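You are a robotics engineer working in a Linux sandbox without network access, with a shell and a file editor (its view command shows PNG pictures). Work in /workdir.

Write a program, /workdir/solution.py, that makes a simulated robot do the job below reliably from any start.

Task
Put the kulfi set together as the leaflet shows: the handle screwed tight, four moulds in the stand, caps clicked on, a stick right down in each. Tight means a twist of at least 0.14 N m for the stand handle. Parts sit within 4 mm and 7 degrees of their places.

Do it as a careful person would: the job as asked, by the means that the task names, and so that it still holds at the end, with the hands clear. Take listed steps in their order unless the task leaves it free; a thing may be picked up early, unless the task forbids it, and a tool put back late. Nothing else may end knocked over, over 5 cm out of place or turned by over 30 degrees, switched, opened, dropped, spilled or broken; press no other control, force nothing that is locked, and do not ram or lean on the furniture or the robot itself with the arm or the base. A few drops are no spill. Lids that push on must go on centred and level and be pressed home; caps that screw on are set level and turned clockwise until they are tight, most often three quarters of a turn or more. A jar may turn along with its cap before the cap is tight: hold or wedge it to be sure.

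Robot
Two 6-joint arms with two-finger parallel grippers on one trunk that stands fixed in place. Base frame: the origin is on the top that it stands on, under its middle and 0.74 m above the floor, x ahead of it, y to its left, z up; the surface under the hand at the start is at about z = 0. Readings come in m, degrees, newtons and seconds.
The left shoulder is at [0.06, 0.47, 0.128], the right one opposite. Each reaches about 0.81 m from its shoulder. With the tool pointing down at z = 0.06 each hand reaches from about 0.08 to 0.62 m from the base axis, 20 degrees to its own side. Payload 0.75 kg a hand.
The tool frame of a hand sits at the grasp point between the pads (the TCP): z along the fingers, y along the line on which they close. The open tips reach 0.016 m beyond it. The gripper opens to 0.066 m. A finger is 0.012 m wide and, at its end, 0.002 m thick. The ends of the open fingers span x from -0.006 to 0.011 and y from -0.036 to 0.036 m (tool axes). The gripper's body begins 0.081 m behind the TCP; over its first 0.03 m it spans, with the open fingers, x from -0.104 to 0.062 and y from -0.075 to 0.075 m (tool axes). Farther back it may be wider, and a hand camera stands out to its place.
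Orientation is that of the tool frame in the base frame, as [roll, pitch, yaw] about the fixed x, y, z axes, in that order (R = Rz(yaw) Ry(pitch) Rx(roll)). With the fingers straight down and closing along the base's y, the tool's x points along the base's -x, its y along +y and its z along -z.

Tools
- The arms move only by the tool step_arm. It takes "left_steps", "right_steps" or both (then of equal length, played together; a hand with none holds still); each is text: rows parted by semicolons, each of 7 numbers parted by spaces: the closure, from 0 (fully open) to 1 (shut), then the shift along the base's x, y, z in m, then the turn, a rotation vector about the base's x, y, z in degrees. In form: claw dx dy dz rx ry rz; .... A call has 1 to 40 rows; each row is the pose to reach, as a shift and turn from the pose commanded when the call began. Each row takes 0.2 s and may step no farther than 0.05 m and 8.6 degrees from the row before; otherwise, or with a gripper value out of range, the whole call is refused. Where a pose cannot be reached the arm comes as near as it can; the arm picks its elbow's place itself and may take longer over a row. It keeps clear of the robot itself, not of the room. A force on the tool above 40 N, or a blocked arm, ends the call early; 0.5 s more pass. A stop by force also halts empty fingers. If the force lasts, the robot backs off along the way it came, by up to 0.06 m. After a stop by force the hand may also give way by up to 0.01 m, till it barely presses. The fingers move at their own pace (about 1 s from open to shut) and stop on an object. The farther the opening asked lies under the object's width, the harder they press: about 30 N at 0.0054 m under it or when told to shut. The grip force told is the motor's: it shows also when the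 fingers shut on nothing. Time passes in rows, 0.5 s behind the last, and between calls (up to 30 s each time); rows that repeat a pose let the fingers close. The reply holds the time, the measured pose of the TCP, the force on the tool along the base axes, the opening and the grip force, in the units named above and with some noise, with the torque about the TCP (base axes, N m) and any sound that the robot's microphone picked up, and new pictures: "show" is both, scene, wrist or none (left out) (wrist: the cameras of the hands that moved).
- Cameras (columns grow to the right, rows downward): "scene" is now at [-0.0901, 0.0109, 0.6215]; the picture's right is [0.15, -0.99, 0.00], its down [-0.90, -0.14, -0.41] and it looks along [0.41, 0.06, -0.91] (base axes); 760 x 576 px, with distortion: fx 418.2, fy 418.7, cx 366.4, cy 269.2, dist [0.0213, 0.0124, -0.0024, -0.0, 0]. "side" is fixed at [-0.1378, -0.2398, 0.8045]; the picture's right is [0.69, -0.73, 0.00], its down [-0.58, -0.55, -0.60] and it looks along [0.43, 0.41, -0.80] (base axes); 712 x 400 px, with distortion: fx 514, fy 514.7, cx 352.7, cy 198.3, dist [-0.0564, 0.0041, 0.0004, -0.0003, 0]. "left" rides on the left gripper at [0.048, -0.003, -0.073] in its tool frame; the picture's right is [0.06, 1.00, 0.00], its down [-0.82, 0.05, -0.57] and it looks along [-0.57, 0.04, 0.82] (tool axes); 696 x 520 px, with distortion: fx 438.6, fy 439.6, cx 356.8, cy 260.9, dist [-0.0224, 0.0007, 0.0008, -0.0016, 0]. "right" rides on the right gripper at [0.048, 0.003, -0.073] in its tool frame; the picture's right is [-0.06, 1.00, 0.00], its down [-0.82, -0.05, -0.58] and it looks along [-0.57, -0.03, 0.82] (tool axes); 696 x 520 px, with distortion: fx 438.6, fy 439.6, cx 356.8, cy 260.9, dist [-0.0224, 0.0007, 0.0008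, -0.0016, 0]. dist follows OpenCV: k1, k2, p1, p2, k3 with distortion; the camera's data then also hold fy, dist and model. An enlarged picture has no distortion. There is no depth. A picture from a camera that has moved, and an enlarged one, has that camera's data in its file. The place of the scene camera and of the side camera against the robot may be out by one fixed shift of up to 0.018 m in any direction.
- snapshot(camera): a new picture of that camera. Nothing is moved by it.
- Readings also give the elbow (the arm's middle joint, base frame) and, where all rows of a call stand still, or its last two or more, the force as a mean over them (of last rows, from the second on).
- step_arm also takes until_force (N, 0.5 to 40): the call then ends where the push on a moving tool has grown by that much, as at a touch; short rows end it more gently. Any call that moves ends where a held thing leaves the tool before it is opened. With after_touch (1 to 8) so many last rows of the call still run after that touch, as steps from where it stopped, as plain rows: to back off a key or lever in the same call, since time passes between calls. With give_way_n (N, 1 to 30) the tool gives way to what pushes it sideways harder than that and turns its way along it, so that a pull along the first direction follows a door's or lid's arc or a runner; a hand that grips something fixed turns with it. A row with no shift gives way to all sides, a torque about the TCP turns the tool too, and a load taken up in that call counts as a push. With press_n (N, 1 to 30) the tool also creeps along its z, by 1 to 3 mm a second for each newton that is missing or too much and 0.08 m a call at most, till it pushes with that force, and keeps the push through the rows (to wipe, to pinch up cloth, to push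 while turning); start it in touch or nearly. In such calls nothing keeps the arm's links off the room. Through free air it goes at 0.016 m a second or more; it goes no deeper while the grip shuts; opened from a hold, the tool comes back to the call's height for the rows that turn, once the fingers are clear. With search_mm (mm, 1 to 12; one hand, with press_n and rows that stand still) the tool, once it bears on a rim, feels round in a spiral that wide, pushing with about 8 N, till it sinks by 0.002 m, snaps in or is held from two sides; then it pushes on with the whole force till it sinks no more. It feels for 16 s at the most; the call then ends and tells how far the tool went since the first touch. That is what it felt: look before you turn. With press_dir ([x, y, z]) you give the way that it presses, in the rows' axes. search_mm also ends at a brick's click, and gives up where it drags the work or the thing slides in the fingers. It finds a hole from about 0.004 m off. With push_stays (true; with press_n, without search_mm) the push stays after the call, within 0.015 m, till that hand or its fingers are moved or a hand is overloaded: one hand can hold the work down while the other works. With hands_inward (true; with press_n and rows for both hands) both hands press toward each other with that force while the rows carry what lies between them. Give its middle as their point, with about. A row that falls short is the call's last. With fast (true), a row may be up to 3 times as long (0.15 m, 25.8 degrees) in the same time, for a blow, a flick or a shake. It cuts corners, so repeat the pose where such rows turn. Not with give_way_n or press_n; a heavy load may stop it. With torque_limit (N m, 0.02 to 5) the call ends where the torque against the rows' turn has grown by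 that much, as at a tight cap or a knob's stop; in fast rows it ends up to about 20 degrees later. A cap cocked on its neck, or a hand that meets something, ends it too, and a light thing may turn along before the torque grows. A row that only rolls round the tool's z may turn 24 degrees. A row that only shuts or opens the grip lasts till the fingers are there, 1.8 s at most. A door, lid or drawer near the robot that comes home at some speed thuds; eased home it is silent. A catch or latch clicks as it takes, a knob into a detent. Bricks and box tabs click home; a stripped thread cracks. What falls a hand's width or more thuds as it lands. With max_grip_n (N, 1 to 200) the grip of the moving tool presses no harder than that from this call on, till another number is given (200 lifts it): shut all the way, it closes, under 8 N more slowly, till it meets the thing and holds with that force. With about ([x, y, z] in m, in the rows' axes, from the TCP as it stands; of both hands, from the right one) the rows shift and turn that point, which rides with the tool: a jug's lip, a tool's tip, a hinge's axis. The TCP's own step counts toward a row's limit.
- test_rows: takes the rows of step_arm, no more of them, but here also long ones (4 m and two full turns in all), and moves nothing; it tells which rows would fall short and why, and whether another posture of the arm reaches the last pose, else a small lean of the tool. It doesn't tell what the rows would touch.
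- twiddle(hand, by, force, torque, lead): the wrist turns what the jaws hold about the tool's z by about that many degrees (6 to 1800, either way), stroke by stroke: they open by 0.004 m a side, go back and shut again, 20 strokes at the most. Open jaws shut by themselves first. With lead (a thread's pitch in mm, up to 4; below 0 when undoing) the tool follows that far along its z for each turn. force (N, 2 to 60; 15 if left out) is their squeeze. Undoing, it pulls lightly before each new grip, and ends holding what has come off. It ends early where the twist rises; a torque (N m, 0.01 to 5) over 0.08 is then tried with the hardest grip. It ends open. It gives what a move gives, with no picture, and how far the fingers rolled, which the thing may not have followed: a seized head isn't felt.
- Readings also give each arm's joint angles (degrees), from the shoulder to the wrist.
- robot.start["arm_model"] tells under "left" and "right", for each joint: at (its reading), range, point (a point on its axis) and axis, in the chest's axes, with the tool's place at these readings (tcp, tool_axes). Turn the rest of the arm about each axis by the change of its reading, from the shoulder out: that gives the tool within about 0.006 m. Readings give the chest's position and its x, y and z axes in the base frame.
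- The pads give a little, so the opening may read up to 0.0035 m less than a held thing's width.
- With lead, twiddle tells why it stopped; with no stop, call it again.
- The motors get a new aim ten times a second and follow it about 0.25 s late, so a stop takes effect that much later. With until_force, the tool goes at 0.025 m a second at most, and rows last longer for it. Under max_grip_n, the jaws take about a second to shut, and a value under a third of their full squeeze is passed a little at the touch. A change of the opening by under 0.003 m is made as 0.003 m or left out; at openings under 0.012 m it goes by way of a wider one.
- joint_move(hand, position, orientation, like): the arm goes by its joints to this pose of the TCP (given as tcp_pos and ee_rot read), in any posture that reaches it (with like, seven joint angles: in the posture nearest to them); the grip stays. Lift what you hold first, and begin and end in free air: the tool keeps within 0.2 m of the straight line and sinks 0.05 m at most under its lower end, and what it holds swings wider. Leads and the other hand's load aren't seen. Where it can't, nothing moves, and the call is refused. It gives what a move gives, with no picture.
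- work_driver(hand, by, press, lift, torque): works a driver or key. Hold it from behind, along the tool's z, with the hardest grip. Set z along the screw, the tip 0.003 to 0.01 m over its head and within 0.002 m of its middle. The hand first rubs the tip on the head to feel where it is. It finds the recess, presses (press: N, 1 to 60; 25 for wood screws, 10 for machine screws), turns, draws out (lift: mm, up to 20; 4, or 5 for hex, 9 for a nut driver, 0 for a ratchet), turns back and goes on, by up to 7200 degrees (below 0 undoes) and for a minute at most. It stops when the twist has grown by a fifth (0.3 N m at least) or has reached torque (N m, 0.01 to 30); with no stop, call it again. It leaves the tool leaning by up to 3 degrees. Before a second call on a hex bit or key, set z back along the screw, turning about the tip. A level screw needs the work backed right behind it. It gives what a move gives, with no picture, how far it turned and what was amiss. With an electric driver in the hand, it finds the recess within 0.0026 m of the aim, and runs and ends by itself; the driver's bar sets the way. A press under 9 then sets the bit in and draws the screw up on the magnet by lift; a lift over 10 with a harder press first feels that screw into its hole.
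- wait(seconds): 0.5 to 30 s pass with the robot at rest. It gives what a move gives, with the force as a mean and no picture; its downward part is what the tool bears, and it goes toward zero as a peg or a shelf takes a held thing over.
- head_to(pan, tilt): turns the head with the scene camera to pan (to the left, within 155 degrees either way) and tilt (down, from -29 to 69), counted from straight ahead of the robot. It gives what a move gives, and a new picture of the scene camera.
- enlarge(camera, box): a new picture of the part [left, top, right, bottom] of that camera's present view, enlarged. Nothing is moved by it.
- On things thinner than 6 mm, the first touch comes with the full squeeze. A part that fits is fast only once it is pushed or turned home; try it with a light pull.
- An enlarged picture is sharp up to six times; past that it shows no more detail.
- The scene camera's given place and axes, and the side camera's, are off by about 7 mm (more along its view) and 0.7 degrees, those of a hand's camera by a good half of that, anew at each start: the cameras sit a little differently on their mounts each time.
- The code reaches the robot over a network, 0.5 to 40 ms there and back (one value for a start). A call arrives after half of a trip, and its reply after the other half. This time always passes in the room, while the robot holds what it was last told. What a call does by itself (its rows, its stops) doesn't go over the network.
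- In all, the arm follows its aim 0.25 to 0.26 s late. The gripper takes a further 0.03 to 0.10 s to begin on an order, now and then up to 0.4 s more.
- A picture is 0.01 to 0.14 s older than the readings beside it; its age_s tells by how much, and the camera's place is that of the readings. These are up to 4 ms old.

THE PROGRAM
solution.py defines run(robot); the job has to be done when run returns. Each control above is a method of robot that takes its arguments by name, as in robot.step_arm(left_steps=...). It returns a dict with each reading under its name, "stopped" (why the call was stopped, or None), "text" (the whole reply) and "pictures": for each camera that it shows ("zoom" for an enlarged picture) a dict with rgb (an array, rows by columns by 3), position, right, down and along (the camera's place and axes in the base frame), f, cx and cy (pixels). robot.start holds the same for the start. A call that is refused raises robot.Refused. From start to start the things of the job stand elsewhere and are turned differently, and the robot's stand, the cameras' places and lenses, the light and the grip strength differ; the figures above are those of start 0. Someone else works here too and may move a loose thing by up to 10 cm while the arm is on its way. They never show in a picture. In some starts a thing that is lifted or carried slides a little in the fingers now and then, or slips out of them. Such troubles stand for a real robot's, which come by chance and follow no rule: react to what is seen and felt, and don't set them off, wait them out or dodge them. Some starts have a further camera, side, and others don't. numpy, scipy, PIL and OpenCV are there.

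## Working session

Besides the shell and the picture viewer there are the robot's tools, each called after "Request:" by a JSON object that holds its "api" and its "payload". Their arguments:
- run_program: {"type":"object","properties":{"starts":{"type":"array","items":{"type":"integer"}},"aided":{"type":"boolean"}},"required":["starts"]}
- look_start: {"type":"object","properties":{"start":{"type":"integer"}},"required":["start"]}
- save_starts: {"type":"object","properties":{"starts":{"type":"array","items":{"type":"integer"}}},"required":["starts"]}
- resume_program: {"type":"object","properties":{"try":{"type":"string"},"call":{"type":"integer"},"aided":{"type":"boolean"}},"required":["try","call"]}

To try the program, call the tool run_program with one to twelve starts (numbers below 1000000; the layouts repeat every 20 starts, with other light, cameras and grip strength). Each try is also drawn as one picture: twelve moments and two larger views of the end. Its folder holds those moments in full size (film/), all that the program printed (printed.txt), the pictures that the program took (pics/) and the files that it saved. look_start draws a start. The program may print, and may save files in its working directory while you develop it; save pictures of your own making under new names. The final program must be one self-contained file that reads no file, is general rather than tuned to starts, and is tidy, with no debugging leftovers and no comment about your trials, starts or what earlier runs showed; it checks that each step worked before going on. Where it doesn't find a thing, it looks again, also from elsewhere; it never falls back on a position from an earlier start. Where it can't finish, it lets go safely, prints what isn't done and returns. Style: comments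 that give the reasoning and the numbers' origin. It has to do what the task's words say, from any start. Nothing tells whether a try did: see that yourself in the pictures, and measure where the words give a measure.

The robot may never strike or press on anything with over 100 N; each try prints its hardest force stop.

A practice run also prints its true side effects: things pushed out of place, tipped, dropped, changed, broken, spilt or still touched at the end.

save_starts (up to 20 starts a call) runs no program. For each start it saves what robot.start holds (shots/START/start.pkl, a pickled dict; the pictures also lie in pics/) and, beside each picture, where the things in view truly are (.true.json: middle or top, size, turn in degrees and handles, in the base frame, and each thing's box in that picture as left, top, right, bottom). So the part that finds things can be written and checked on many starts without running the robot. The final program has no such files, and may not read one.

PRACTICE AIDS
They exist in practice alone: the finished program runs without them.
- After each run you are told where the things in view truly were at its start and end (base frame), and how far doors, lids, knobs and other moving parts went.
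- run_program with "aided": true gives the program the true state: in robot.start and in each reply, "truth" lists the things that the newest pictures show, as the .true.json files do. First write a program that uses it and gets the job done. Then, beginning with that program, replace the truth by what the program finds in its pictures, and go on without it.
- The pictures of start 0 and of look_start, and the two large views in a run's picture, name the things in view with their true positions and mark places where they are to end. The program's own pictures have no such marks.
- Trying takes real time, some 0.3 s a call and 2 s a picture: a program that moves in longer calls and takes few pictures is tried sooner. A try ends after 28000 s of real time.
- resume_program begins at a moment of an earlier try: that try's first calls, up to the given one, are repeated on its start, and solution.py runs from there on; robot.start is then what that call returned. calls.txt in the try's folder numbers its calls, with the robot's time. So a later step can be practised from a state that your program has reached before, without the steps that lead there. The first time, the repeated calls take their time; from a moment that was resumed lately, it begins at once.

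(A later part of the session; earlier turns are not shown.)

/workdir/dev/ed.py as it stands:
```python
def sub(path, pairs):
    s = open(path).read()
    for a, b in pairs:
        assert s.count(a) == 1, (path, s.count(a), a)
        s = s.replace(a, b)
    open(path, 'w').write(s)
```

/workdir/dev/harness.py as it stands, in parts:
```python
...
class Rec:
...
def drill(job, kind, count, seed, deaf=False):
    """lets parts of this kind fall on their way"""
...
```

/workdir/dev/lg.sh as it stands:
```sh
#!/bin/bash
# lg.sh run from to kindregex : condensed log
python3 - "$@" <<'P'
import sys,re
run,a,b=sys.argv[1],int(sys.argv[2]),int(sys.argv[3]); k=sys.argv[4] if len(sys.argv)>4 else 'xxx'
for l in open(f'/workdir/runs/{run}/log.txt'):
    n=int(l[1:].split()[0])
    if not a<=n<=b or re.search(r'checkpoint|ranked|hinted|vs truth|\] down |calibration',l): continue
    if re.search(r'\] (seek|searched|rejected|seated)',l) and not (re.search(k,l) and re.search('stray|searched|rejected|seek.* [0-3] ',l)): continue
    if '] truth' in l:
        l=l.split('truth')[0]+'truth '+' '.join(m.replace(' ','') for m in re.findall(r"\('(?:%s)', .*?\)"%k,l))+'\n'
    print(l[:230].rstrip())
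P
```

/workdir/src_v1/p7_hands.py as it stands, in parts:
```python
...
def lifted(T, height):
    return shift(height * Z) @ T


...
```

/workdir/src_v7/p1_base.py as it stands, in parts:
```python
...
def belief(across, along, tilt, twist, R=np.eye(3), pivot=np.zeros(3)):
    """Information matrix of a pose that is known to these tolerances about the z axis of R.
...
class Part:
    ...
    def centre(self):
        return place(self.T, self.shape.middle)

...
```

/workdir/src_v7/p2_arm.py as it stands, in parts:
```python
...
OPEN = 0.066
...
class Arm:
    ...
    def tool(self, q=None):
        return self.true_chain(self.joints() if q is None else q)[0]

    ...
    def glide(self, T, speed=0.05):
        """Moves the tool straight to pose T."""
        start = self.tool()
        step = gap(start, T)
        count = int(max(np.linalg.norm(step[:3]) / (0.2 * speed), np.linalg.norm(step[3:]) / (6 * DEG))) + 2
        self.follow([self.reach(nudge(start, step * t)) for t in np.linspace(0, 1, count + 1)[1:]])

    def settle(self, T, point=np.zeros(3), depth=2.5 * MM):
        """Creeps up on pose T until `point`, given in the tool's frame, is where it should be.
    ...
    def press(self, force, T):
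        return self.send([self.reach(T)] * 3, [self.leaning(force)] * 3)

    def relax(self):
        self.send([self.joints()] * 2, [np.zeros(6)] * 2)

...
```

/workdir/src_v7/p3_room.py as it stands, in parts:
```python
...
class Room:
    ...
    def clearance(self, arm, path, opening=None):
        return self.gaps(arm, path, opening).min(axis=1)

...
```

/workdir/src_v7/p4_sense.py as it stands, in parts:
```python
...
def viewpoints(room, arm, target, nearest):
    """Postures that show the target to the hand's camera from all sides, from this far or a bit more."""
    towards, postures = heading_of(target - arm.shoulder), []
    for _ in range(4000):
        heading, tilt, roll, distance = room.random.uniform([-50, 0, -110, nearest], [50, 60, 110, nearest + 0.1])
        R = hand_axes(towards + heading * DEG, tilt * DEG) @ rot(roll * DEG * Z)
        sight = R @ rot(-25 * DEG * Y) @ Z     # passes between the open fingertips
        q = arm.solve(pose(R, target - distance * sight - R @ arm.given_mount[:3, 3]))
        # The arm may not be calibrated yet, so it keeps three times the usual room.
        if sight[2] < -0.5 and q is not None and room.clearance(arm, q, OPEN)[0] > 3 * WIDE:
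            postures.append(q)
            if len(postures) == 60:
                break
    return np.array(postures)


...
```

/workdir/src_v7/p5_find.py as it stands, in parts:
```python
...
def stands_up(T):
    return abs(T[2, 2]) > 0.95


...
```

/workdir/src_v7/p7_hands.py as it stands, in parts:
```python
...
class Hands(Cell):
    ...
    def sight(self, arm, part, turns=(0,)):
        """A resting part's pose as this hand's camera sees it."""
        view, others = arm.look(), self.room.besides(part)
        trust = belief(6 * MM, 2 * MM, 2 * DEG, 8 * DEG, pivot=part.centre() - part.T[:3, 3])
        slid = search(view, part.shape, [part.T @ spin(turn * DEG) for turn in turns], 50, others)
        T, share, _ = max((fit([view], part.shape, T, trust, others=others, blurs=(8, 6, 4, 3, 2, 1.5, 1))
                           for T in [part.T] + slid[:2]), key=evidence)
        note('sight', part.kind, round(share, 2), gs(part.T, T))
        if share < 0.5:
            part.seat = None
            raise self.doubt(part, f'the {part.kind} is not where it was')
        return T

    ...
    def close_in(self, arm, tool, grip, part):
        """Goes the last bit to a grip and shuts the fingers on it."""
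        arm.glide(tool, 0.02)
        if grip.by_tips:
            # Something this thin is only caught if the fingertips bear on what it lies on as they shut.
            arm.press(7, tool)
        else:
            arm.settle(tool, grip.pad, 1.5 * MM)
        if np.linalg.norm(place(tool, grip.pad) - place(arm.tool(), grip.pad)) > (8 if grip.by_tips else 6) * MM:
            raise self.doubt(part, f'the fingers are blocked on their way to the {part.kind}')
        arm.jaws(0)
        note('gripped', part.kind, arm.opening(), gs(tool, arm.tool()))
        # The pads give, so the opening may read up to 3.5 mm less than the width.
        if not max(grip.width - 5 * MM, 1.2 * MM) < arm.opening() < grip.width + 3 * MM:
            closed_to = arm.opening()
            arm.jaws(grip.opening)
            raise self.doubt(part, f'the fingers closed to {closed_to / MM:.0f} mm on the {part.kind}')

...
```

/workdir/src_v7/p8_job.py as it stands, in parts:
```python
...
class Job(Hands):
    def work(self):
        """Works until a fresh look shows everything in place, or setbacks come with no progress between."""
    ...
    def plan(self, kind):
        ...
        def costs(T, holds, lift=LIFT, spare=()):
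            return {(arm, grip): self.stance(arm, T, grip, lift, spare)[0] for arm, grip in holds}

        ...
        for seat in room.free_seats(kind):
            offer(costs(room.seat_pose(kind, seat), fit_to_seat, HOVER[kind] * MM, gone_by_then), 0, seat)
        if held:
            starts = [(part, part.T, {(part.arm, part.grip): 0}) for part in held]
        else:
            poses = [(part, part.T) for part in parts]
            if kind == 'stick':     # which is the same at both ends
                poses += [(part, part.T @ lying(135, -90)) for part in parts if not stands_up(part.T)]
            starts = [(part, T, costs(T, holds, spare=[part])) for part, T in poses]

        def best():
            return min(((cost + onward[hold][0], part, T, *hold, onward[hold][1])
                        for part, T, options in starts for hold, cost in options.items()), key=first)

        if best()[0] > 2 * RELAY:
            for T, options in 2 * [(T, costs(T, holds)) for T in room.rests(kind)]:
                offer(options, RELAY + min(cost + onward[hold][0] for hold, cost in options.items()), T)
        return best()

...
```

```bash
cd /workdir && cat dev/ed.py && python3 - <<'E'
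import sys; sys.path.insert(0,'dev')
from ed import sub
sub('src/p7_hands.py', [
("""        trust = belief(6 * MM, 2 * MM, 2 * DEG, 8 * DEG, pivot=part.centre() - part.T[:3, 3])
""", """        # One picture can't tell how high a lying stick is: that stays as it was found from three sides.
        leeway = 0.15 if part.kind == 'stick' and not stands_up(part.T) else 1
        trust = belief(6 * MM, leeway * 2 * MM, leeway * 2 * DEG, 8 * DEG, pivot=part.centre() - part.T[:3, 3])
"""),
("""        arm.glide(tool, 0.02)
        if grip.by_tips:
            # Something this thin is only caught if the fingertips bear on what it lies on as they shut.
            arm.press(7, tool)
        else:
            arm.settle(tool, grip.pad, 1.5 * MM)
""", """        if grip.by_tips:
            # Something this thin is only caught if the fingertips bear on what it lies on as they shut.
            arm.touch_down(lifted(tool, 4 * MM))
        else:
            arm.glide(tool, 0.02)
            arm.settle(tool, grip.pad, 1.5 * MM)
"""),
])
sub('src/p2_arm.py', [
("""    def relax(self):
""", """    def touch_down(self, T):
        \"\"\"Goes to pose T and sinks from there in short steps, until the tool bears lightly on something.\"\"\"
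        self.glide(T, 0.02)
        for _ in range(5):
            height = self.tool()[2, 3]
            self.press(7, lifted(T, height - T[2, 3] - 1.5 * MM))
            if height - self.tool()[2, 3] < 1 * MM:
                return

    def relax(self):
"""),
])
sub('src/p8_job.py', [
("""            starts = [(part, T, costs(T, holds, spare=[part])) for part, T in poses]
""", """            starts = [(part, T, costs(T, holds, spare=[part])) for part, T in poses]
            for part, _, options in starts:     # what has failed is put off, and then tried in other ways
                for hold in options:
                    options[hold] += room.random.uniform(0, 4, sum(map(part.is_like, self.doubts))).sum()
"""),
])
sub('src/p4_sense.py', [
("""        # The arm may not be calibrated yet, so it keeps three times the usual room.
        if sight[2] < -0.5 and q is not None and room.clearance(arm, q, OPEN)[0] > 3 * WIDE:
""", """        # The arm may not be calibrated yet, so it keeps three times the usual room, and out from behind.
        if sight[2] < -0.5 and q is not None and abs(q[0]) < 110 * DEG and room.clearance(arm, q, OPEN)[0] > 3 * WIDE:
"""),
])
E
cat > dev/drill3.sh <<'F'
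#!/bin/bash
cat > /workdir/solution.py <<G
import sys; sys.path.insert(0,'/workdir/dev')
from harness import *
def run(robot):
    job = Job(Rec(robot)); n = int(os.getcwd().split('start')[-1].split('/')[0])
    kind = ['handle', 'mould', 'cap', 'stick'][n % 4]
    if n < 300: drill(job, kind, 3, n, kind == 'handle')
    job.work()
G
F
chmod +x dev/drill3.sh; dev/drill3.sh; rm -rf runs/026_* runs/027_* runs/034_*; python3 -c "
import sys; sys.path.insert(0,'dev'); import harness; print('ok')"
```

```text
def sub(path, pairs):
    s = open(path).read()
    for a, b in pairs:
        assert s.count(a) == 1, (path, s.count(a), a)
        s = s.replace(a, b)
    open(path, 'w').write(s)
ok
```

Request:
{"api": "run_program", "payload": {"starts": [283,291,295,299,285,263], "aided": true}}

```text
start 283: the program ran to its end; ended at 1143 s after 698 calls; force stops 0; side effects: none; picture: runs/036_start283/film.png
truly, at the start (base frame, m): kulfi stand middle [0.301, 0.069, 0.032], turned -103.0 degrees; kulfi mould middle [0.246, 0.325, 0.03], turned -90.0 degrees; kulfi stick middle [0.215, -0.23, 0.072], turned -90.0 degrees; kulfi mould middle [0.246, 0.245, 0.03], turned -90.0 degrees; kulfi stick middle [0.26, -0.232, 0.072], turned -90.0 degrees; kulfi mould middle [0.374, 0.325, 0.03], turned -90.0 degrees; kulfi stick middle [0.303, -0.23, 0.072], turned -90.0 degrees; kulfi mould middle [0.374, 0.245, 0.03], turned -90.0 degrees; kulfi stick middle [0.35, -0.23, 0.072], turned -90.0 degrees; mould cap middle [0.217, -0.095, 0.015], turned -90.0 degrees; mould cap middle [0.279, -0.15, 0.015], turned -90.0 degrees; mould cap middle [0.341, -0.095, 0.015], turned -90.0 degrees; mould cap middle [0.403, -0.15, 0.015], turned -90.0 degrees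; stand handle middle [0.408, -0.23, 0.065], turned -90.0 degrees; cap tray middle [0.31, -0.165, 0.018], turned -90.0 degrees; kulfi leaflet middle [0.574, -0.088, 0.133], turned -91.0 degrees
truly, at the end (base frame, m): kulfi stand middle [0.303, 0.068, 0.032], turned -130.0 degrees; kulfi mould middle [0.354, 0.074, 0.048], turned 149.0 degrees; kulfi stick middle [0.299, 0.119, 0.076], turned -107.0 degrees; kulfi mould middle [0.252, 0.064, 0.048], turned -100.0 degrees; kulfi stick middle [0.251, 0.064, 0.076], turned -113.0 degrees; kulfi mould middle [0.299, 0.119, 0.048], turned 161.0 degrees; kulfi stick middle [0.354, 0.074, 0.076], turned -55.0 degrees; kulfi mould middle [0.307, 0.018, 0.048], turned -49.0 degrees; kulfi stick middle [0.307, 0.017, 0.076], turned -69.0 degrees; mould cap middle [0.299, 0.119, 0.093], turned -142.0 degrees; mould cap middle [0.252, 0.064, 0.093], turned -41.0 degrees; mould cap middle [0.354, 0.074, 0.093], turned 179.0 degrees; mould cap middle [0.307, 0.018, 0.093], turned 20.0 degrees; stand handle middle [0.303, 0.068, 0.115], turned -30.0 degrees; mould tray middle [0.31, 0.285, 0.013], turned -90.0 degrees; cap tray middle [0.311, -0.164, 0.018], turned -90.0 degrees
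Looking again: drill.
Looking again: drill.
Looking again: drill.

start 291: the program ran to its end; ended at 1904 s after 1013 calls; force stops 0; side effects: none; picture: runs/036_start291/film.png
truly, at the start (base frame, m): kulfi stand middle [0.36, -0.056, 0.032], turned -90.0 degrees; kulfi mould middle [0.292, 0.217, 0.03], turned -95.0 degrees; kulfi stick middle [0.265, -0.33, 0.072], turned -90.0 degrees; kulfi mould middle [0.285, 0.137, 0.03], turned -95.0 degrees; kulfi stick middle [0.31, -0.332, 0.072], turned -90.0 degrees; kulfi mould middle [0.42, 0.206, 0.03], turned -95.0 degrees; kulfi stick middle [0.353, -0.33, 0.072], turned -90.0 degrees; kulfi mould middle [0.412, 0.126, 0.03], turned -95.0 degrees; kulfi stick middle [0.4, -0.33, 0.072], turned -90.0 degrees; mould cap middle [0.267, -0.195, 0.015], turned -90.0 degrees; mould cap middle [0.329, -0.25, 0.015], turned -90.0 degrees; mould cap middle [0.391, -0.195, 0.015], turned -90.0 degrees; mould cap middle [0.453, -0.25, 0.015], turned -90.0 degrees; stand handle middle [0.458, -0.33, 0.065], turned -90.0 degrees; mould tray middle [0.352, 0.171, 0.013], turned -95.0 degrees; cap tray middle [0.36, -0.265, 0.018], turned -90.0 degrees
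truly, at the end (base frame, m): kulfi stand middle [0.36, -0.052, 0.032], turned -122.0 degrees; kulfi mould middle [0.348, -0.002, 0.048], turned -113.0 degrees; kulfi stick middle [0.311, -0.064, 0.076], turned -46.0 degrees; kulfi mould middle [0.31, -0.064, 0.048], turned -122.0 degrees; kulfi stick middle [0.372, -0.102, 0.076], turned -100.0 degrees; kulfi mould middle [0.41, -0.04, 0.048], turned 169.0 degrees; kulfi stick middle [0.335, -0.396, 0.022], turned -52.0 degrees; kulfi mould middle [0.372, -0.102, 0.048], turned 39.0 degrees; kulfi stick middle [0.348, -0.002, 0.076], turned 109.0 degrees; mould cap middle [0.41, -0.04, 0.093], turned -101.0 degrees; mould cap middle [0.348, -0.002, 0.093], turned -57.0 degrees; mould cap middle [0.372, -0.102, 0.094], turned -98.0 degrees; mould cap middle [0.31, -0.064, 0.093], turned -29.0 degrees; stand handle middle [0.36, -0.052, 0.115], turned -171.0 degrees; roti cloth middle [0.206, 0.681, 0.013], its own corners [[0.13, 0.686, 0.001], [0.206, 0.728, 0.001], [0.332, 0.732, 0.001], [0.219, 0.631, 0.001]], 30% lying open; cap tray middle [0.36, -0.264, 0.018], turned -90.0 degrees
Looking again: drill.
Looking again: drill.
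Looking again: drill.
Looking again: the stick does not go in.
Looking again: the fingers closed to 0 mm on the stick.
Looking again: the fingers closed to 0 mm on the stick.
Looking again: no hand can bring a stick to the stand.
Looking again: no hand can bring a stick to the stand.
Looking again: no hand can bring a stick to the stand.
Looking again: no hand can bring a stick to the stand.
Looking again: no hand can bring a stick to the stand.
Looking again: no hand can bring a stick to the stand.
Looking again: no hand can bring a stick to the stand.
Looking again: no hand can bring a stick to the stand.
Looking again: no hand can bring a stick to the stand.
Looking again: no hand can bring a stick to the stand.
Looking again: no hand can bring a stick to the stand.
Not done: 1 x stick

start 295: the program ran to its end; ended at 1553 s after 778 calls; force stops 0; side effects: none; picture: runs/036_start295/film.png
truly, at the start (base frame, m): kulfi stand middle [0.3, 0.064, 0.032], turned -77.0 degrees; kulfi mould middle [0.246, 0.325, 0.03], turned -90.0 degrees; kulfi stick middle [0.215, -0.23, 0.072], turned -90.0 degrees; kulfi mould middle [0.246, 0.245, 0.03], turned -90.0 degrees; kulfi stick middle [0.26, -0.232, 0.072], turned -90.0 degrees; kulfi mould middle [0.374, 0.325, 0.03], turned -90.0 degrees; kulfi stick middle [0.303, -0.23, 0.072], turned -90.0 degrees; kulfi mould middle [0.374, 0.245, 0.03], turned -90.0 degrees; kulfi stick middle [0.35, -0.23, 0.072], turned -90.0 degrees; mould cap middle [0.217, -0.095, 0.015], turned -90.0 degrees; mould cap middle [0.279, -0.15, 0.015], turned -90.0 degrees; mould cap middle [0.341, -0.095, 0.015], turned -90.0 degrees; mould cap middle [0.403, -0.15, 0.015], turned -90.0 degrees; stand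 handle middle [0.408, -0.23, 0.065], turned -90.0 degrees; cap tray middle [0.31, -0.165, 0.018], turned -90.0 degrees; mould tray middle [0.31, 0.285, 0.013], turned -90.0 degrees
truly, at the end (base frame, m): kulfi stand middle [0.303, 0.061, 0.032], turned -100.0 degrees; kulfi mould middle [0.261, 0.032, 0.048], turned -107.0 degrees; kulfi stick middle [0.214, -0.23, 0.072], turned -90.0 degrees; kulfi mould middle [0.344, 0.092, 0.048], turned 156.0 degrees; kulfi stick middle [0.283, 0.012, 0.033], turned -21.0 degrees; kulfi mould middle [0.272, 0.104, 0.048], turned -100.0 degrees; kulfi stick middle [0.26, 0.031, 0.076], turned -78.0 degrees; kulfi mould middle [0.332, 0.02, 0.048], turned 35.0 degrees; kulfi stick middle [0.332, 0.02, 0.076], turned -82.0 degrees; mould cap middle [0.272, 0.104, 0.093], turned -88.0 degrees; mould cap middle [0.332, 0.02, 0.094], turned 39.0 degrees; mould cap middle [0.261, 0.032, 0.093], turned -170.0 degrees; mould cap middle [0.344, 0.092, 0.093], turned -159.0 degrees; stand handle middle [0.303, 0.061, 0.115], turned 171.0 degrees; mould tray middle [0.31, 0.285, 0.013], turned -90.0 degrees; roti cloth middle [0.156, 0.781, 0.013], its own corners [[0.08, 0.786, 0.001], [0.156, 0.828, 0.001], [0.282, 0.832, 0.001], [0.169, 0.731, 0.001]], 30% lying open
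Looking again: drill.
Looking again: drill.
Looking again: no hand can bring a stick to the stand.
Looking again: no hand can bring a stick to the stand.
Looking again: no hand can bring a stick to the stand.
Looking again: no hand can bring a stick to the stand.
Looking again: no hand can bring a stick to the stand.
Looking again: no hand can bring a stick to the stand.
Looking again: no hand can bring a stick to the stand.
Looking again: no hand can bring a stick to the stand.
Looking again: no hand can bring a stick to the stand.
Looking again: no hand can bring a stick to the stand.
Not done: 2 x stick

start 299: the program ran to its end; ended at 1390 s after 795 calls; force stops 0; side effects: none; picture: runs/036_start299/film.png
truly, at the start (base frame, m): kulfi stand middle [0.302, 0.073, 0.032], turned -94.0 degrees; kulfi mould middle [0.246, 0.325, 0.03], turned -90.0 degrees; kulfi stick middle [0.215, -0.23, 0.072], turned -90.0 degrees; kulfi mould middle [0.246, 0.245, 0.03], turned -90.0 degrees; kulfi stick middle [0.26, -0.232, 0.072], turned -90.0 degrees; kulfi mould middle [0.374, 0.325, 0.03], turned -90.0 degrees; kulfi stick middle [0.303, -0.23, 0.072], turned -90.0 degrees; kulfi mould middle [0.374, 0.245, 0.03], turned -90.0 degrees; kulfi stick middle [0.35, -0.23, 0.072], turned -90.0 degrees; mould cap middle [0.217, -0.095, 0.015], turned -90.0 degrees; mould cap middle [0.279, -0.15, 0.015], turned -90.0 degrees; mould cap middle [0.341, -0.095, 0.015], turned -90.0 degrees; mould cap middle [0.403, -0.15, 0.015], turned -90.0 degrees; stand handle middle [0.408, -0.23, 0.065], turned -90.0 degrees; cap tray middle [0.31, -0.165, 0.018], turned -90.0 degrees; mould tray middle [0.31, 0.285, 0.013], turned -90.0 degrees
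truly, at the end (base frame, m): kulfi stand middle [0.295, 0.081, 0.032], turned 177.0 degrees; kulfi mould middle [0.334, 0.116, 0.048], turned 155.0 degrees; kulfi stick middle [0.329, 0.043, 0.076], turned -115.0 degrees; kulfi mould middle [0.256, 0.047, 0.048], turned -103.0 degrees; kulfi stick middle [0.256, 0.047, 0.076], turned -105.0 degrees; kulfi mould middle [0.26, 0.118, 0.048], turned -93.0 degrees; kulfi stick middle [0.26, 0.119, 0.076], turned -10.0 degrees; kulfi mould middle [0.329, 0.043, 0.048], turned 29.0 degrees; kulfi stick middle [0.333, 0.116, 0.076], turned 121.0 degrees; mould cap middle [0.334, 0.116, 0.093], turned -163.0 degrees; mould cap middle [0.256, 0.047, 0.093], turned -3.0 degrees; mould cap middle [0.26, 0.118, 0.093], turned -72.0 degrees; mould cap middle [0.329, 0.043, 0.093], turned 36.0 degrees; stand handle middle [0.295, 0.081, 0.115], turned 153.0 degrees; mould tray middle [0.31, 0.285, 0.013], turned -90.0 degrees; roti cloth middle [0.156, 0.781, 0.013], its own corners [[0.08, 0.786, 0.001], [0.156, 0.828, 0.001], [0.282, 0.832, 0.001], [0.169, 0.731, 0.001]], 30% lying open
Looking again: drill.
Looking again: drill.
Looking again: drill.
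Looking again: the stick lies badly in the fingers.

start 285: the program ran to its end; ended at 975 s after 641 calls; force stops 0; side effects: none; picture: runs/036_start285/film.png
truly, at the start (base frame, m): kulfi stand middle [0.358, 0.186, 0.032], turned -89.0 degrees; kulfi mould middle [0.296, 0.425, 0.03], turned -90.0 degrees; kulfi stick middle [0.265, -0.13, 0.072], turned -90.0 degrees; kulfi mould middle [0.296, 0.345, 0.03], turned -90.0 degrees; kulfi stick middle [0.31, -0.132, 0.072], turned -90.0 degrees; kulfi mould middle [0.424, 0.425, 0.03], turned -90.0 degrees; kulfi stick middle [0.353, -0.13, 0.072], turned -90.0 degrees; kulfi mould middle [0.424, 0.345, 0.03], turned -90.0 degrees; kulfi stick middle [0.4, -0.13, 0.072], turned -90.0 degrees; mould cap middle [0.267, 0.005, 0.015], turned -90.0 degrees; mould cap middle [0.329, -0.05, 0.015], turned -90.0 degrees; mould cap middle [0.391, 0.005, 0.015], turned -90.0 degrees; mould cap middle [0.453, -0.05, 0.015], turned -90.0 degrees; stand handle middle [0.458, -0.13, 0.065], turned -90.0 degrees; cap tray middle [0.36, -0.065, 0.018], turned -90.0 degrees; mould tray middle [0.36, 0.385, 0.013], turned -90.0 degrees
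truly, at the end (base frame, m): kulfi stand middle [0.354, 0.187, 0.032], turned -133.0 degrees; kulfi mould middle [0.352, 0.238, 0.048], turned 178.0 degrees; kulfi stick middle [0.352, 0.238, 0.076], turned -143.0 degrees; kulfi mould middle [0.302, 0.186, 0.048], turned -73.0 degrees; kulfi stick middle [0.302, 0.186, 0.076], turned -42.0 degrees; kulfi mould middle [0.405, 0.189, 0.048], turned 145.0 degrees; kulfi stick middle [0.355, 0.136, 0.076], turned -32.0 degrees; kulfi mould middle [0.356, 0.136, 0.048], turned -53.0 degrees; kulfi stick middle [0.404, 0.189, 0.076], turned -104.0 degrees; mould cap middle [0.352, 0.238, 0.093], turned -62.0 degrees; mould cap middle [0.302, 0.186, 0.093], turned -23.0 degrees; mould cap middle [0.405, 0.189, 0.093], turned -131.0 degrees; mould cap middle [0.356, 0.136, 0.093], turned -22.0 degrees; stand handle middle [0.354, 0.187, 0.115], turned -173.0 degrees; mould tray middle [0.36, 0.385, 0.013], turned -90.0 degrees
Looking again: drill.
Looking again: drill.
Looking again: drill.

start 263: the program ran to its end; ended at 1248 s after 754 calls; force stops 0; side effects: none; picture: runs/036_start263/film.png
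truly, at the start (base frame, m): kulfi stand middle [0.301, 0.069, 0.032], turned -103.0 degrees; kulfi mould middle [0.246, 0.325, 0.03], turned -90.0 degrees; kulfi stick middle [0.215, -0.23, 0.072], turned -90.0 degrees; kulfi mould middle [0.246, 0.245, 0.03], turned -90.0 degrees; kulfi stick middle [0.259, -0.232, 0.072], turned -90.0 degrees; kulfi mould middle [0.374, 0.325, 0.03], turned -90.0 degrees; kulfi stick middle [0.303, -0.23, 0.072], turned -90.0 degrees; kulfi mould middle [0.374, 0.245, 0.03], turned -90.0 degrees; kulfi stick middle [0.35, -0.23, 0.072], turned -90.0 degrees; mould cap middle [0.217, -0.095, 0.015], turned -90.0 degrees; mould cap middle [0.279, -0.15, 0.015], turned -90.0 degrees; mould cap middle [0.341, -0.095, 0.015], turned -90.0 degrees; mould cap middle [0.403, -0.15, 0.015], turned -90.0 degrees; stand handle middle [0.408, -0.23, 0.065], turned -90.0 degrees; cap tray middle [0.31, -0.165, 0.018], turned -90.0 degrees; mould tray middle [0.31, 0.285, 0.013], turned -90.0 degrees
truly, at the end (base frame, m): kulfi stand middle [0.291, 0.082, 0.032], turned -121.0 degrees; kulfi mould middle [0.34, 0.094, 0.048], turned 160.0 degrees; kulfi stick middle [0.241, 0.07, 0.076], turned -116.0 degrees; kulfi mould middle [0.242, 0.07, 0.048], turned -101.0 degrees; kulfi stick middle [0.304, 0.033, 0.076], turned -101.0 degrees; kulfi mould middle [0.279, 0.132, 0.048], turned 161.0 degrees; kulfi stick middle [0.279, 0.132, 0.076], turned -148.0 degrees; kulfi mould middle [0.305, 0.033, 0.048], turned -1.0 degrees; kulfi stick middle [0.341, 0.094, 0.076], turned -57.0 degrees; mould cap middle [0.279, 0.132, 0.093], turned -142.0 degrees; mould cap middle [0.242, 0.07, 0.093], turned -32.0 degrees; mould cap middle [0.305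, 0.033, 0.093], turned -124.0 degrees; mould cap middle [0.34, 0.094, 0.093], turned -171.0 degrees; stand handle middle [0.291, 0.082, 0.115], turned -141.0 degrees; mould tray middle [0.31, 0.284, 0.013], turned -90.0 degrees; roti cloth middle [0.156, 0.781, 0.013], its own corners [[0.08, 0.786, 0.001], [0.156, 0.828, 0.001], [0.282, 0.832, 0.001], [0.169, 0.73, 0.001]], 30% lying open
Looking again: drill.
Looking again: drill.
Looking again: drill.
```

```bash
cd /workdir && grep -n TROUBLE runs/036_start291/log.txt runs/036_start295/log.txt | cut -c1-130 | head -14; dev/lg.sh 036_start291 640 860 stick | cut -c1-200 | head -70
```

```text
runs/036_start291/log.txt:300:[505 816s] TROUBLE drill
runs/036_start291/log.txt:326:[537 878s] TROUBLE drill
runs/036_start291/log.txt:355:[576 952s] TROUBLE drill
runs/036_start291/log.txt:387:[620 1005s] TROUBLE the stick does not go in
runs/036_start291/log.txt:419:[667 1117s] TROUBLE the fingers closed to 0 mm on the stick
runs/036_start291/log.txt:467:[743 1259s] TROUBLE the fingers closed to 0 mm on the stick
runs/036_start291/log.txt:531:[839 1445s] TROUBLE no hand can bring a stick to the stand
runs/036_start291/log.txt:551:[856 1485s] TROUBLE no hand can bring a stick to the stand
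runs/036_start291/log.txt:571:[873 1532s] TROUBLE no hand can bring a stick to the stand
runs/036_start291/log.txt:591:[890 1572s] TROUBLE no hand can bring a stick to the stand
runs/036_start291/log.txt:611:[907 1617s] TROUBLE no hand can bring a stick to the stand
runs/036_start291/log.txt:631:[924 1658s] TROUBLE no hand can bring a stick to the stand
runs/036_start291/log.txt:651:[942 1709s] TROUBLE no hand can bring a stick to the stand
runs/036_start291/log.txt:671:[959 1752s] TROUBLE no hand can bring a stick to the stand
[641 1054s] sight stick 0.79 [-1.5  2.5 -0. ]mm [0.  0.  0.1]deg
[647 1067s] examined stick 0.79 (211.1,16.3,2.2) z(27.6,-50.2,0.00) (211.8,16.5,0.9) z(27.7,-50.2,-0.00) [ 0.2444 -0.0426  0.0006]
[648 1067s] truth ('stick',[265,-329,72],0,-90.0) ('stick',[108,72,2],90,31.0) ('stick',[339,-392,22],73,-24.0) ('stick',[241,-43,2],90,-151.0)
[654 1085s] examined stick 0.81 (366.2,-333.9,43.1) z(-21.3,-50.1,-0.31) (313.7,-451.1,2.0) z(22.4,49.8,0.30) [ 0.3401 -0.3924  0.0224]
[655 1085s] truth ('stick',[265,-329,72],0,-90.0) ('stick',[108,72,2],90,31.0) ('stick',[339,-392,22],73,-24.0) ('stick',[241,-43,2],90,-151.0)
[655 1085s] PLAN stick 0.7 (82.6,120.8,19.9) z(29.1,-49.3,0.00) right 60 0
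[658 1108s] sight stick 0.79 [ 0.4  9.4 -0. ]mm [-0. -0. -1.]deg
[660 1109s] sight stick 0.78 [-1.6 -0.1  0. ]mm [-0. -0.  1.]deg
[662 1111s] sight stick 0.78 [-1.3  2.4  0. ]mm [-0.  -0.   0.1]deg
[666 1116s] gripped stick 0.0 [-0.5 -0.3 -0.6]mm [-0.2  0.2  0.1]deg
[667 1117s] TROUBLE the fingers closed to 0 mm on the stick
[668 1117s] truth ('stick',[265,-329,72],0,-90.0) ('stick',[108,72,2],90,31.0) ('stick',[339,-392,22],73,-24.0) ('stick',[241,-43,2],90,-151.0)
[677 1127s] seek stick (73.5,127.2,19.2) z(29.0,-49.4,0.00) None stray
[677 1127s] seek stick (211.6,16.2,1.0) z(27.6,-50.2,0.00) None stray
[677 1127s] seek stick (315.6,-451.7,1.7) z(21.4,50.1,0.31) None stray
[684 1147s] examined stick 0.84 (73.5,127.2,19.2) z(29.0,-49.4,0.00) (76.5,130.0,3.3) z(29.3,-49.3,-0.00) [0.111  0.072  0.0031]
[685 1147s] truth ('stick',[265,-329,72],0,-90.0) ('stick',[108,72,2],90,31.0) ('stick',[339,-392,22],73,-24.0) ('stick',[241,-43,2],90,-151.0)
[693 1168s] examined stick 0.84 (211.6,16.2,1.0) z(27.6,-50.2,0.00) (276.5,-102.2,1.9) z(-27.6,50.2,0.00) [ 0.244 -0.043  0.002]
[694 1168s] truth ('stick',[265,-329,72],0,-90.0) ('stick',[108,72,2],90,31.0) ('stick',[339,-392,22],73,-24.0) ('stick',[241,-43,2],90,-151.0)
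[700 1183s] examined stick 0.81 (315.6,-451.7,1.7) z(21.4,50.1,0.31) (366.5,-333.9,42.8) z(-22.2,-49.8,-0.31) [ 0.3403 -0.3926  0.0222]
[701 1183s] truth ('stick',[265,-329,72],0,-90.0) ('stick',[108,72,2],90,31.0) ('stick',[339,-392,22],73,-24.0) ('stick',[241,-43,2],90,-151.0)
[701 1183s] PLAN stick 0.7 (267.2,-329.1,3.9) z(-0.1,-0.1,1.00) right 45 3
[704 1204s] sight stick 0.81 [ 0.3  0.2 -0.5]mm [ 0.1 -0.1  0. ]deg
[706 1206s] sight stick 0.8 [ 0.7 -0.5 -0.2]mm [-0.  0. -0.]deg
[713 1214s] gripped stick 0.0034 [-0.2 -0.4 -1.6]mm [ 0.1  0.6 -0.2]deg
[715 1216s] in hand stick 0.83 [ 1.   1.7 -1.1]mm [-0.6  0.8  0.6]deg 0.0034
[717 1220s] in hand stick 0.84 [ 1.7  0.1 -2. ]mm [-0.1  1.   0.1]deg 0.0034
[718 1220s] cap by head 0.8 [-1.2 -0.5  0. ]mm [-0.  -0.2 -0. ]deg
[718 1220s] stick by head 0.79 [-0.9  1.5 -0.2]mm [ 0.3  0.1 -0. ]deg
[729 1235s] landed [-0.5 -1.7 -0.5]mm [-0.   0.6 -0.2]deg
[732 1238s] sight stick 0.76 [ 0.1 -0.4  0.5]mm [-1.9 -0.4 -0.1]deg
[732 1238s] placed [-1.8 -2.1  0. ]mm [-2.4  0.6 38.5]deg
[732 1238s] PLAN stick 1.4 (314.1,-451.3,1.6) z(22.2,49.8,0.31) right 65 0
[735 1250s] sight stick 0.74 [ 0.7  0.4 -0. ]mm [-0.   0.   0.1]deg
[737 1252s] sight stick 0.73 [ 0.1 -0.5 -0. ]mm [-0.  0. -0.]deg
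[742 1258s] gripped stick 0.0 [-0.   0.9  5.8]mm [-0.  -0.2  0.2]deg
[743 1259s] TROUBLE the fingers closed to 0 mm on the stick
[744 1259s] truth ('stick',[311,-64,76],3,-46.0) ('stick',[108,72,2],90,31.0) ('stick',[335,-396,22],73,-52.0) ('stick',[241,-43,2],90,-151.0)
[753 1266s] seek stick (76.8,130.3,3.2) z(29.1,-49.3,-0.00) None stray
[753 1266s] seek stick (276.1,-101.9,2.5) z(-27.6,50.2,-0.00) None stray
[753 1266s] seek stick (312.6,-455.9,1.7) z(20.9,50.5,0.30) None stray
[760 1282s] examined stick 0.83 (76.8,130.3,3.2) z(29.1,-49.3,-0.00) (145.7,13.8,2.8) z(-29.2,49.3,0.00) [0.1114 0.0719 0.0028]
[761 1282s] truth ('stick',[311,-64,76],3,-46.0) ('stick',[108,72,2],90,31.0) ('stick',[335,-396,22],73,-52.0) ('stick',[241,-43,2],90,-151.0)
[769 1308s] examined stick 0.81 (276.1,-101.9,2.5) z(-27.6,50.2,-0.00) (276.1,-102.5,3.0) z(-27.4,50.3,-0.01) [ 0.2439 -0.0432  0.0022]
[770 1308s] truth ('stick',[311,-64,76],3,-46.0) ('stick',[108,72,2],90,31.0) ('stick',[335,-396,22],73,-52.0) ('stick',[241,-43,2],90,-151.0)
[776 1324s] examined stick 0.8 (312.6,-455.9,1.7) z(20.9,50.5,0.30) (311.3,-455.5,1.5) z(21.7,50.2,0.30) [ 0.3369 -0.3964  0.0217]
[777 1324s] truth ('stick',[311,-64,76],3,-46.0) ('stick',[108,72,2],90,31.0) ('stick',[335,-396,22],73,-52.0) ('stick',[241,-43,2],90,-151.0)
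[777 1324s] PLAN stick 1.9 (77.0,130.0,2.9) z(29.2,-49.3,-0.00) right 65 0
[780 1345s] sight stick 0.77 [1.7 1.2 0. ]mm [-0.  -0.  -0.7]deg
[782 1347s] sight stick 0.73 [-0.9 -0.1  0. ]mm [-0.  -0.   0.5]deg
[788 1354s] gripped stick 0.0034 [ 0.5 -0.3  1.2]mm [ 0.2 -0.4  0.3]deg
[790 1355s] in hand stick 0.84 [-1.5  0.8  3.8]mm [-0.1 -1.4  0.3]deg 0.0034
[792 1364s] in hand stick 0.82 [ 0.9  0.3 -1.2]mm [-0.1  0.5  0.1]deg 0.0034
[793 1364s] cap by head 0.76 [ 0.8 -0.9  0. ]mm [-0.1 -0.5 -0. ]deg
[793 1364s] stick by head 0.84 [ 0.3 -3.6  0. ]mm [-1.4 -0.2 -0. ]deg
[804 1380s] landed [ 0.8 -0.3 -0.1]mm [-0.5 -0.3 -0.2]deg
[807 1383s] sight stick 0.81 [-1.  -0.8 -0.3]mm [-0.  -0.2 -0. ]deg
[807 1383s] placed [ 0.5 -2.3 -0.6]mm [  -0.7    0.3 -132.5]deg
[807 1383s] PLAN stick 2.7 (276.1,-102.5,3.0) z(-27.4,50.3,-0.01) left 65 2
[813 1407s] sight stick 0.81 [-0.2 -0.6  0. ]mm [0.  0.  0.2]deg
[815 1409s] sight stick 0.8 [-0.1  0.2  0. ]mm [ 0.  0. -0.]deg
[819 1414s] gripped stick 0.0036 [-1.6  0.2  2.9]mm [-0.1  0.1  0.2]deg
[821 1416s] in hand stick 0.85 [-1.4 -0.6  2.6]mm [ 0.1 -1.1 -0.2]deg 0.0036
[823 1425s] in hand stick 0.81 [-0.3  0.3  0.6]mm [-0.1 -0.2  0.1]deg 0.0036
[824 1425s] cap by head 0.78 [-0.2  0.2  0. ]mm [-0.1 -0.2 -0. ]deg
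[824 1425s] stick by head 0.83 [ 0.2  3.6 -0.2]mm [ 0.9 -0.2 -0. ]deg
[836 1441s] landed [-0.7  1.  -0.2]mm [ 0.7 -0.4 -0.2]deg
[839 1445s] sight stick 0.8 [ 1.  -0.8 -0. ]mm [ 0.  -0.4 -0. ]deg
[839 1445s] placed [ 1.2  1.7 -0.3]mm [  1.4  -0.3 -91.9]deg
[839 1445s] PLAN stick inf (311.3,-455.5,1.5) z(21.7,50.2,0.30) left 45 1
```

```bash
cd /workdir && dev/lg.sh 036_start295 515 660 stick | cut -c1-200 | tail -32
```

```text
[572 953s] in hand stick 0.81 [ 0.1 -0.1 -0.1]mm [ 0.1 -0.1 -0.1]deg 0.0034
[573 953s] cap by head 0.79 [ 0.3 -0.1  0. ]mm [ 0.  -0.4 -0. ]deg
[573 953s] stick by head 0.82 [ 1.5 -2.9  0.1]mm [-1.5 -0.6  0. ]deg
[583 968s] landed [-1.4 -1.7  0.2]mm [-0.7  0.2  0.3]deg
[586 971s] sight stick 0.74 [-0.3  0.7  0.4]mm [-0.4  1.  -0.1]deg
[586 971s] placed [-2.2 -2.5  0.5]mm [-0.9  1.3 10.7]deg
[586 971s] PLAN stick 1.3 (261.1,-230.3,3.9) z(-0.2,-0.1,1.00) right 45 2
[589 980s] sight stick 0.79 [-0.9  1.5 -1. ]mm [0.  0.5 0. ]deg
[591 982s] sight stick 0.8 [-0.2  1.6 -0.4]mm [-0.4 -0.1  0. ]deg
[594 986s] gripped stick 0.0032 [ 0.4  0.7 -1.8]mm [-0.1  0.  -0.3]deg
[596 988s] in hand stick 0.82 [ 1.4 -0.2 -2.5]mm [-0.   0.8  0. ]deg 0.0036
[597 992s] DROP stick (246.0,-48.8,220.0) z(1.0,8.0,0.99)
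[599 995s] TROUBLE drill
[600 995s] truth ('stick',[214,-230,72],0,-90.0) ('stick',[283,12,33],62,-21.0) ('stick',[260,31,76],2,-78.0) ('stick',[332,20,76],2,-82.0)
[609 1003s] seek stick (252.3,-38.4,2.0) z(23.2,40.8,0.57) None stray
[616 1025s] examined stick 0.81 (252.3,-38.4,2.0) z(23.2,40.8,0.57) (253.4,-38.9,0.4) z(28.5,43.0,0.43) [0.287  0.0117 0.0297]
[617 1025s] truth ('stick',[214,-230,72],0,-90.0) ('stick',[283,12,33],62,-21.0) ('stick',[260,31,76],2,-78.0) ('stick',[332,20,76],2,-82.0)
[617 1025s] PLAN stick inf (253.4,-38.9,0.4) z(28.5,43.0,0.43) left 45 2
[617 1025s] TROUBLE no hand can bring a stick to the stand
[618 1025s] truth ('stick',[214,-230,72],0,-90.0) ('stick',[283,12,33],62,-21.0) ('stick',[260,31,76],2,-78.0) ('stick',[332,20,76],2,-82.0)
[626 1053s] seek stick (253.0,-38.9,0.4) z(29.3,42.5,0.43) None stray
[634 1076s] examined stick 0.81 (253.0,-38.9,0.4) z(29.3,42.5,0.43) (252.6,-38.2,2.9) z(28.5,42.6,0.45) [0.2863 0.012  0.0329]
[635 1076s] truth ('stick',[214,-230,72],0,-90.0) ('stick',[283,12,33],62,-21.0) ('stick',[260,31,76],2,-78.0) ('stick',[332,20,76],2,-82.0)
[635 1076s] PLAN stick inf (252.6,-38.2,2.9) z(28.5,42.6,0.45) left 45 2
[635 1076s] TROUBLE no hand can bring a stick to the stand
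[636 1076s] truth ('stick',[214,-230,72],0,-90.0) ('stick',[283,12,33],62,-21.0) ('stick',[260,31,76],2,-78.0) ('stick',[332,20,76],2,-82.0)
[644 1108s] seek stick (251.9,-38.5,2.7) z(28.9,42.4,0.45) None stray
[651 1127s] examined stick 0.81 (251.9,-38.5,2.7) z(28.9,42.4,0.45) (318.0,60.8,66.0) z(-27.7,-42.1,-0.48) [0.2854 0.0113 0.0338]
[652 1127s] truth ('stick',[214,-230,72],0,-90.0) ('stick',[283,12,33],62,-21.0) ('stick',[260,31,76],2,-78.0) ('stick',[332,20,76],2,-82.0)
[652 1127s] PLAN stick inf (318.0,60.8,66.0) z(-27.7,-42.1,-0.48) left 45 2
[652 1127s] TROUBLE no hand can bring a stick to the stand
[653 1127s] truth ('stick',[214,-230,72],0,-90.0) ('stick',[283,12,33],62,-21.0) ('stick',[260,31,76],2,-78.0) ('stick',[332,20,76],2,-82.0)
```

```bash
cd /workdir && sed -n '738,742p;783,788p;816,819p' runs/036_start291/detail.txt | cut -c1-130; for r in 283 299 263; do grep -B3 "gripped stick" runs/036_start$r/log.txt | grep -E "PLAN|gripped" | cut -c1-140; done; ls runs/036_start291/ck_8* runs/036_start295/ck_6*
```

```text
738 1253.3 step_arm {'right_steps': 4}  [0.3659, -0.348, 0.06] [1.6, 0.8, 3.0] [-0.07, 0.07, -0.11] 0.0162 []
739 1254.3 step_arm {'right_steps': 2}  [0.3654, -0.3479, 0.06] [-1.1, -0.4, -1.1] [0.04, -0.11, 0.03] 0.0162 []
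740 1255.4 step_arm {'right_steps': 3}  [0.3634, -0.346, 0.0559] [0.1, -1.1, 3.4] [0.01, 0.1, 0.12] 0.0162 []
741 1256.5 step_arm {'right_steps': 3}  [0.3631, -0.3464, 0.0556] [0.8, 0.4, 2.7] [0.03, 0.02, 0.02] 0.0162 []
742 1258.0 step_arm {'right_steps': 3}  [0.363, -0.3468, 0.0575] [-0.3, -0.5, 5.2] [0.02, 0.05, 0.1] 0.0 []
783 1347.8 step_arm {'right_steps': 3}  [0.1387, 0.0174, 0.0223] [-1.8, -8.9, 1.4] [-0.15, -0.01, -0.01] 0.016 []
784 1349.0 step_arm {'right_steps': 3}  [0.1375, 0.0215, 0.0166] [-2.1, -8.7, 1.7] [-0.13, 0.02, 0.0] 0.016 []
785 1350.1 step_arm {'right_steps': 3}  [0.1379, 0.0213, 0.0148] [1.2, 1.2, 3.0] [0.09, 0.03, -0.15] 0.016 []
786 1351.2 step_arm {'right_steps': 3}  [0.138, 0.0208, 0.0133] [0.7, 1.2, 5.9] [-0.13, 0.06, 0.0] 0.016 []
787 1352.3 step_arm {'right_steps': 3}  [0.138, 0.0208, 0.0133] [0.1, -3.3, 8.3] [-0.16, 0.08, -0.03] 0.016 []
788 1353.7 step_arm {'right_steps': 3}  [0.1375, 0.0213, 0.0133] [0.0, -1.7, 6.8] [-0.1, 0.09, 0.11] 0.0034 []
816 1410.4 step_arm {'left_steps': 4}  [0.2079, 0.0074, 0.0244] [-1.4, 5.9, 2.3] [0.13, 0.01, 0.01] 0.0165 []
817 1411.5 step_arm {'left_steps': 3}  [0.2105, 0.0056, 0.0187] [-1.4, 7.0, 2.8] [0.09, 0.01, 0.03] 0.0165 []
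818 1412.7 step_arm {'left_steps': 3}  [0.2106, 0.0054, 0.0187] [0.3, -0.2, 5.1] [-0.02, 0.09, -0.1] 0.0165 []
819 1414.0 step_arm {'left_steps': 3}  [0.209, 0.0049, 0.0176] [0.1, 0.1, 5.1] [-0.19, 0.09, 0.06] 0.0036 []
[489 787s] PLAN stick 0.5 (354.3,-229.1,3.8) z(-0.3,0.0,1.00) right 45 1
[497 812s] gripped stick 0.0034 [-0.7 -0.2 -0.3]mm [ 0.  -0.  -0.2]deg
[513 826s] PLAN stick 0.5 (354.3,-229.0,4.5) z(-0.3,-1.7,1.00) right 45 1
[521 851s] gripped stick 0.0036 [-0.1  0.4 -0.6]mm [ 0.3  0.1 -0.3]deg
[537 864s] PLAN stick 0.5 (354.3,-228.6,5.2) z(0.4,-2.2,1.00) right 45 1
[546 890s] gripped stick 0.0036 [ 1.1 -0.1  0.2]mm [ 0.2 -0.1 -0.4]deg
[566 916s] PLAN stick 1.0 (309.3,-229.0,2.8) z(-1.7,0.3,1.00) right 45 0
[574 932s] gripped stick 0.0034 [-0.6  0.2 -0.7]mm [ 0.  -0.1  0.4]deg
[597 974s] PLAN stick 1.1 (263.3,-228.4,4.2) z(-1.3,-1.8,1.00) right 45 0
[605 999s] gripped stick 0.0035 [ 0.7  0.  -0.9]mm [-0.1  0.1 -0.1]deg
[625 1024s] PLAN stick 1.6 (219.2,-229.2,4.1) z(-0.0,-0.2,1.00) left 60 3
[637 1052s] gripped stick 0.0036 [ 0.1  0.  -1. ]mm [ 0.4  0.2 -0. ]deg
[660 1081s] PLAN stick 10.5 (294.8,-188.3,5.7) z(-44.0,36.7,0.00) right 65 2
[671 1105s] gripped stick 0.0035 [-0.1  0.1  2.2]mm [0.2 0.1 0. ]deg
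[524 878s] PLAN stick 0.5 (359.3,-230.1,3.8) z(-0.3,0.0,1.00) right 45 1
[532 904s] gripped stick 0.0037 [1.  1.4 1.4]mm [-0.  -0.4 -0.2]deg
[555 939s] PLAN stick 0.6 (314.6,-230.3,2.7) z(-1.8,0.0,1.00) right 45 1
[563 961s] gripped stick 0.0034 [ 0.2  1.  -0.7]mm [ 0.2 -0.2 -0.2]deg
[593 1016s] PLAN stick 0.7 (267.0,-229.1,4.8) z(0.3,-0.5,1.00) right 45 1
[603 1043s] gripped stick 0.0034 [-0.3  1.1 -0.6]mm [-0.1 -0.4  0.1]deg
[632 1088s] PLAN stick 0.7 (268.4,-230.4,3.7) z(-1.2,-1.3,1.00) right 45 1
[640 1112s] gripped stick 0.0034 [-0.6  0.6 -1.3]mm [-0.  -0.1  0.1]deg
[658 1136s] PLAN stick 0.8 (223.8,-230.8,3.8) z(-0.1,-0.0,1.00) right 45 2
[666 1152s] gripped stick 0.0037 [ 0.3 -0.4 -0.5]mm [0.  0.  0.1]deg
[685 1177s] PLAN stick 3.0 (376.3,-18.5,1.3) z(-56.8,-7.6,0.00) left 65 0
[699 1207s] gripped stick 0.0037 [-1.8  0.8  3.7]mm [0.1 0.5 0. ]deg
[718 1243s] PLAN stick 7.3 (363.3,-214.7,5.0) z(4.6,57.1,-0.00) right 90 3
[730 1268s] gripped stick 0.0034 [-0.5  2.   2.4]mm [ 0.2 -0.1  0.2]deg
[755 1320s] PLAN stick 4.7 (60.8,91.0,2.0) z(49.6,-28.7,0.01) left 90 3
[767 1347s] gripped stick 0.0034 [-1.1 -0.1  0.7]mm [-0.2  0.  -0.2]deg
[536 864s] PLAN stick 0.5 (354.6,-229.4,3.2) z(-0.5,-0.0,1.00) right 45 3
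[544 889s] gripped stick 0.0034 [ 0.3 -0.3  0.3]mm [ 0.   0.1 -0. ]deg
[559 901s] PLAN stick 0.5 (358.6,-231.0,3.9) z(0.7,1.6,1.00) right 45 3
[569 927s] gripped stick 0.0034 [-0.7  0.6 -0.6]mm [-0.  -0.5 -0.1]deg
[592 962s] PLAN stick 0.6 (307.0,-228.6,4.6) z(-0.0,-0.1,1.00) right 45 3
[601 986s] gripped stick 0.0034 [ 0.7  0.6 -0.2]mm [ 0.2 -0.4  0.2]deg
[631 1039s] PLAN stick 0.6 (263.0,-228.9,3.9) z(0.0,-0.2,1.00) right 45 3
[639 1066s] gripped stick 0.0036 [-1.1 -0.3 -0.4]mm [-0.   0.2  0. ]deg
[657 1089s] PLAN stick 1.0 (217.7,-228.9,4.2) z(0.1,-0.2,1.00) right 45 2
[666 1107s] gripped stick 0.0036 [ 0.5  0.7 -0.8]mm [ 0.1 -0.2  0.1]deg
[684 1130s] PLAN stick 2.5 (399.4,0.5,1.1) z(-46.4,-32.6,0.15) left 75 1
[694 1156s] gripped stick 0.0034 [ 1.5 -0.3  0.1]mm [ 0.1 -0.3  0.1]deg
[714 1184s] PLAN stick 11.1 (358.9,-213.9,5.3) z(3.6,57.2,-0.00) right 90 0
[727 1210s] gripped stick 0.0036 [ 0.7 -1.8  2. ]mm [-0.   0.1 -0.3]deg
runs/036_start291/ck_807.pkl
runs/036_start291/ck_839.pkl
runs/036_start291/ck_849.pkl
runs/036_start291/ck_856.pkl
runs/036_start291/ck_866.pkl
runs/036_start291/ck_873.pkl
runs/036_start291/ck_883.pkl
runs/036_start291/ck_890.pkl
runs/036_start295/ck_610.pkl
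runs/036_start295/ck_617.pkl
runs/036_start295/ck_627.pkl
runs/036_start295/ck_635.pkl
runs/036_start295/ck_645.pkl
runs/036_start295/ck_652.pkl
runs/036_start295/ck_662.pkl
runs/036_start295/ck_669.pkl
runs/036_start295/ck_67.pkl
runs/036_start295/ck_679.pkl
runs/036_start295/ck_687.pkl
runs/036_start295/ck_697.pkl
```

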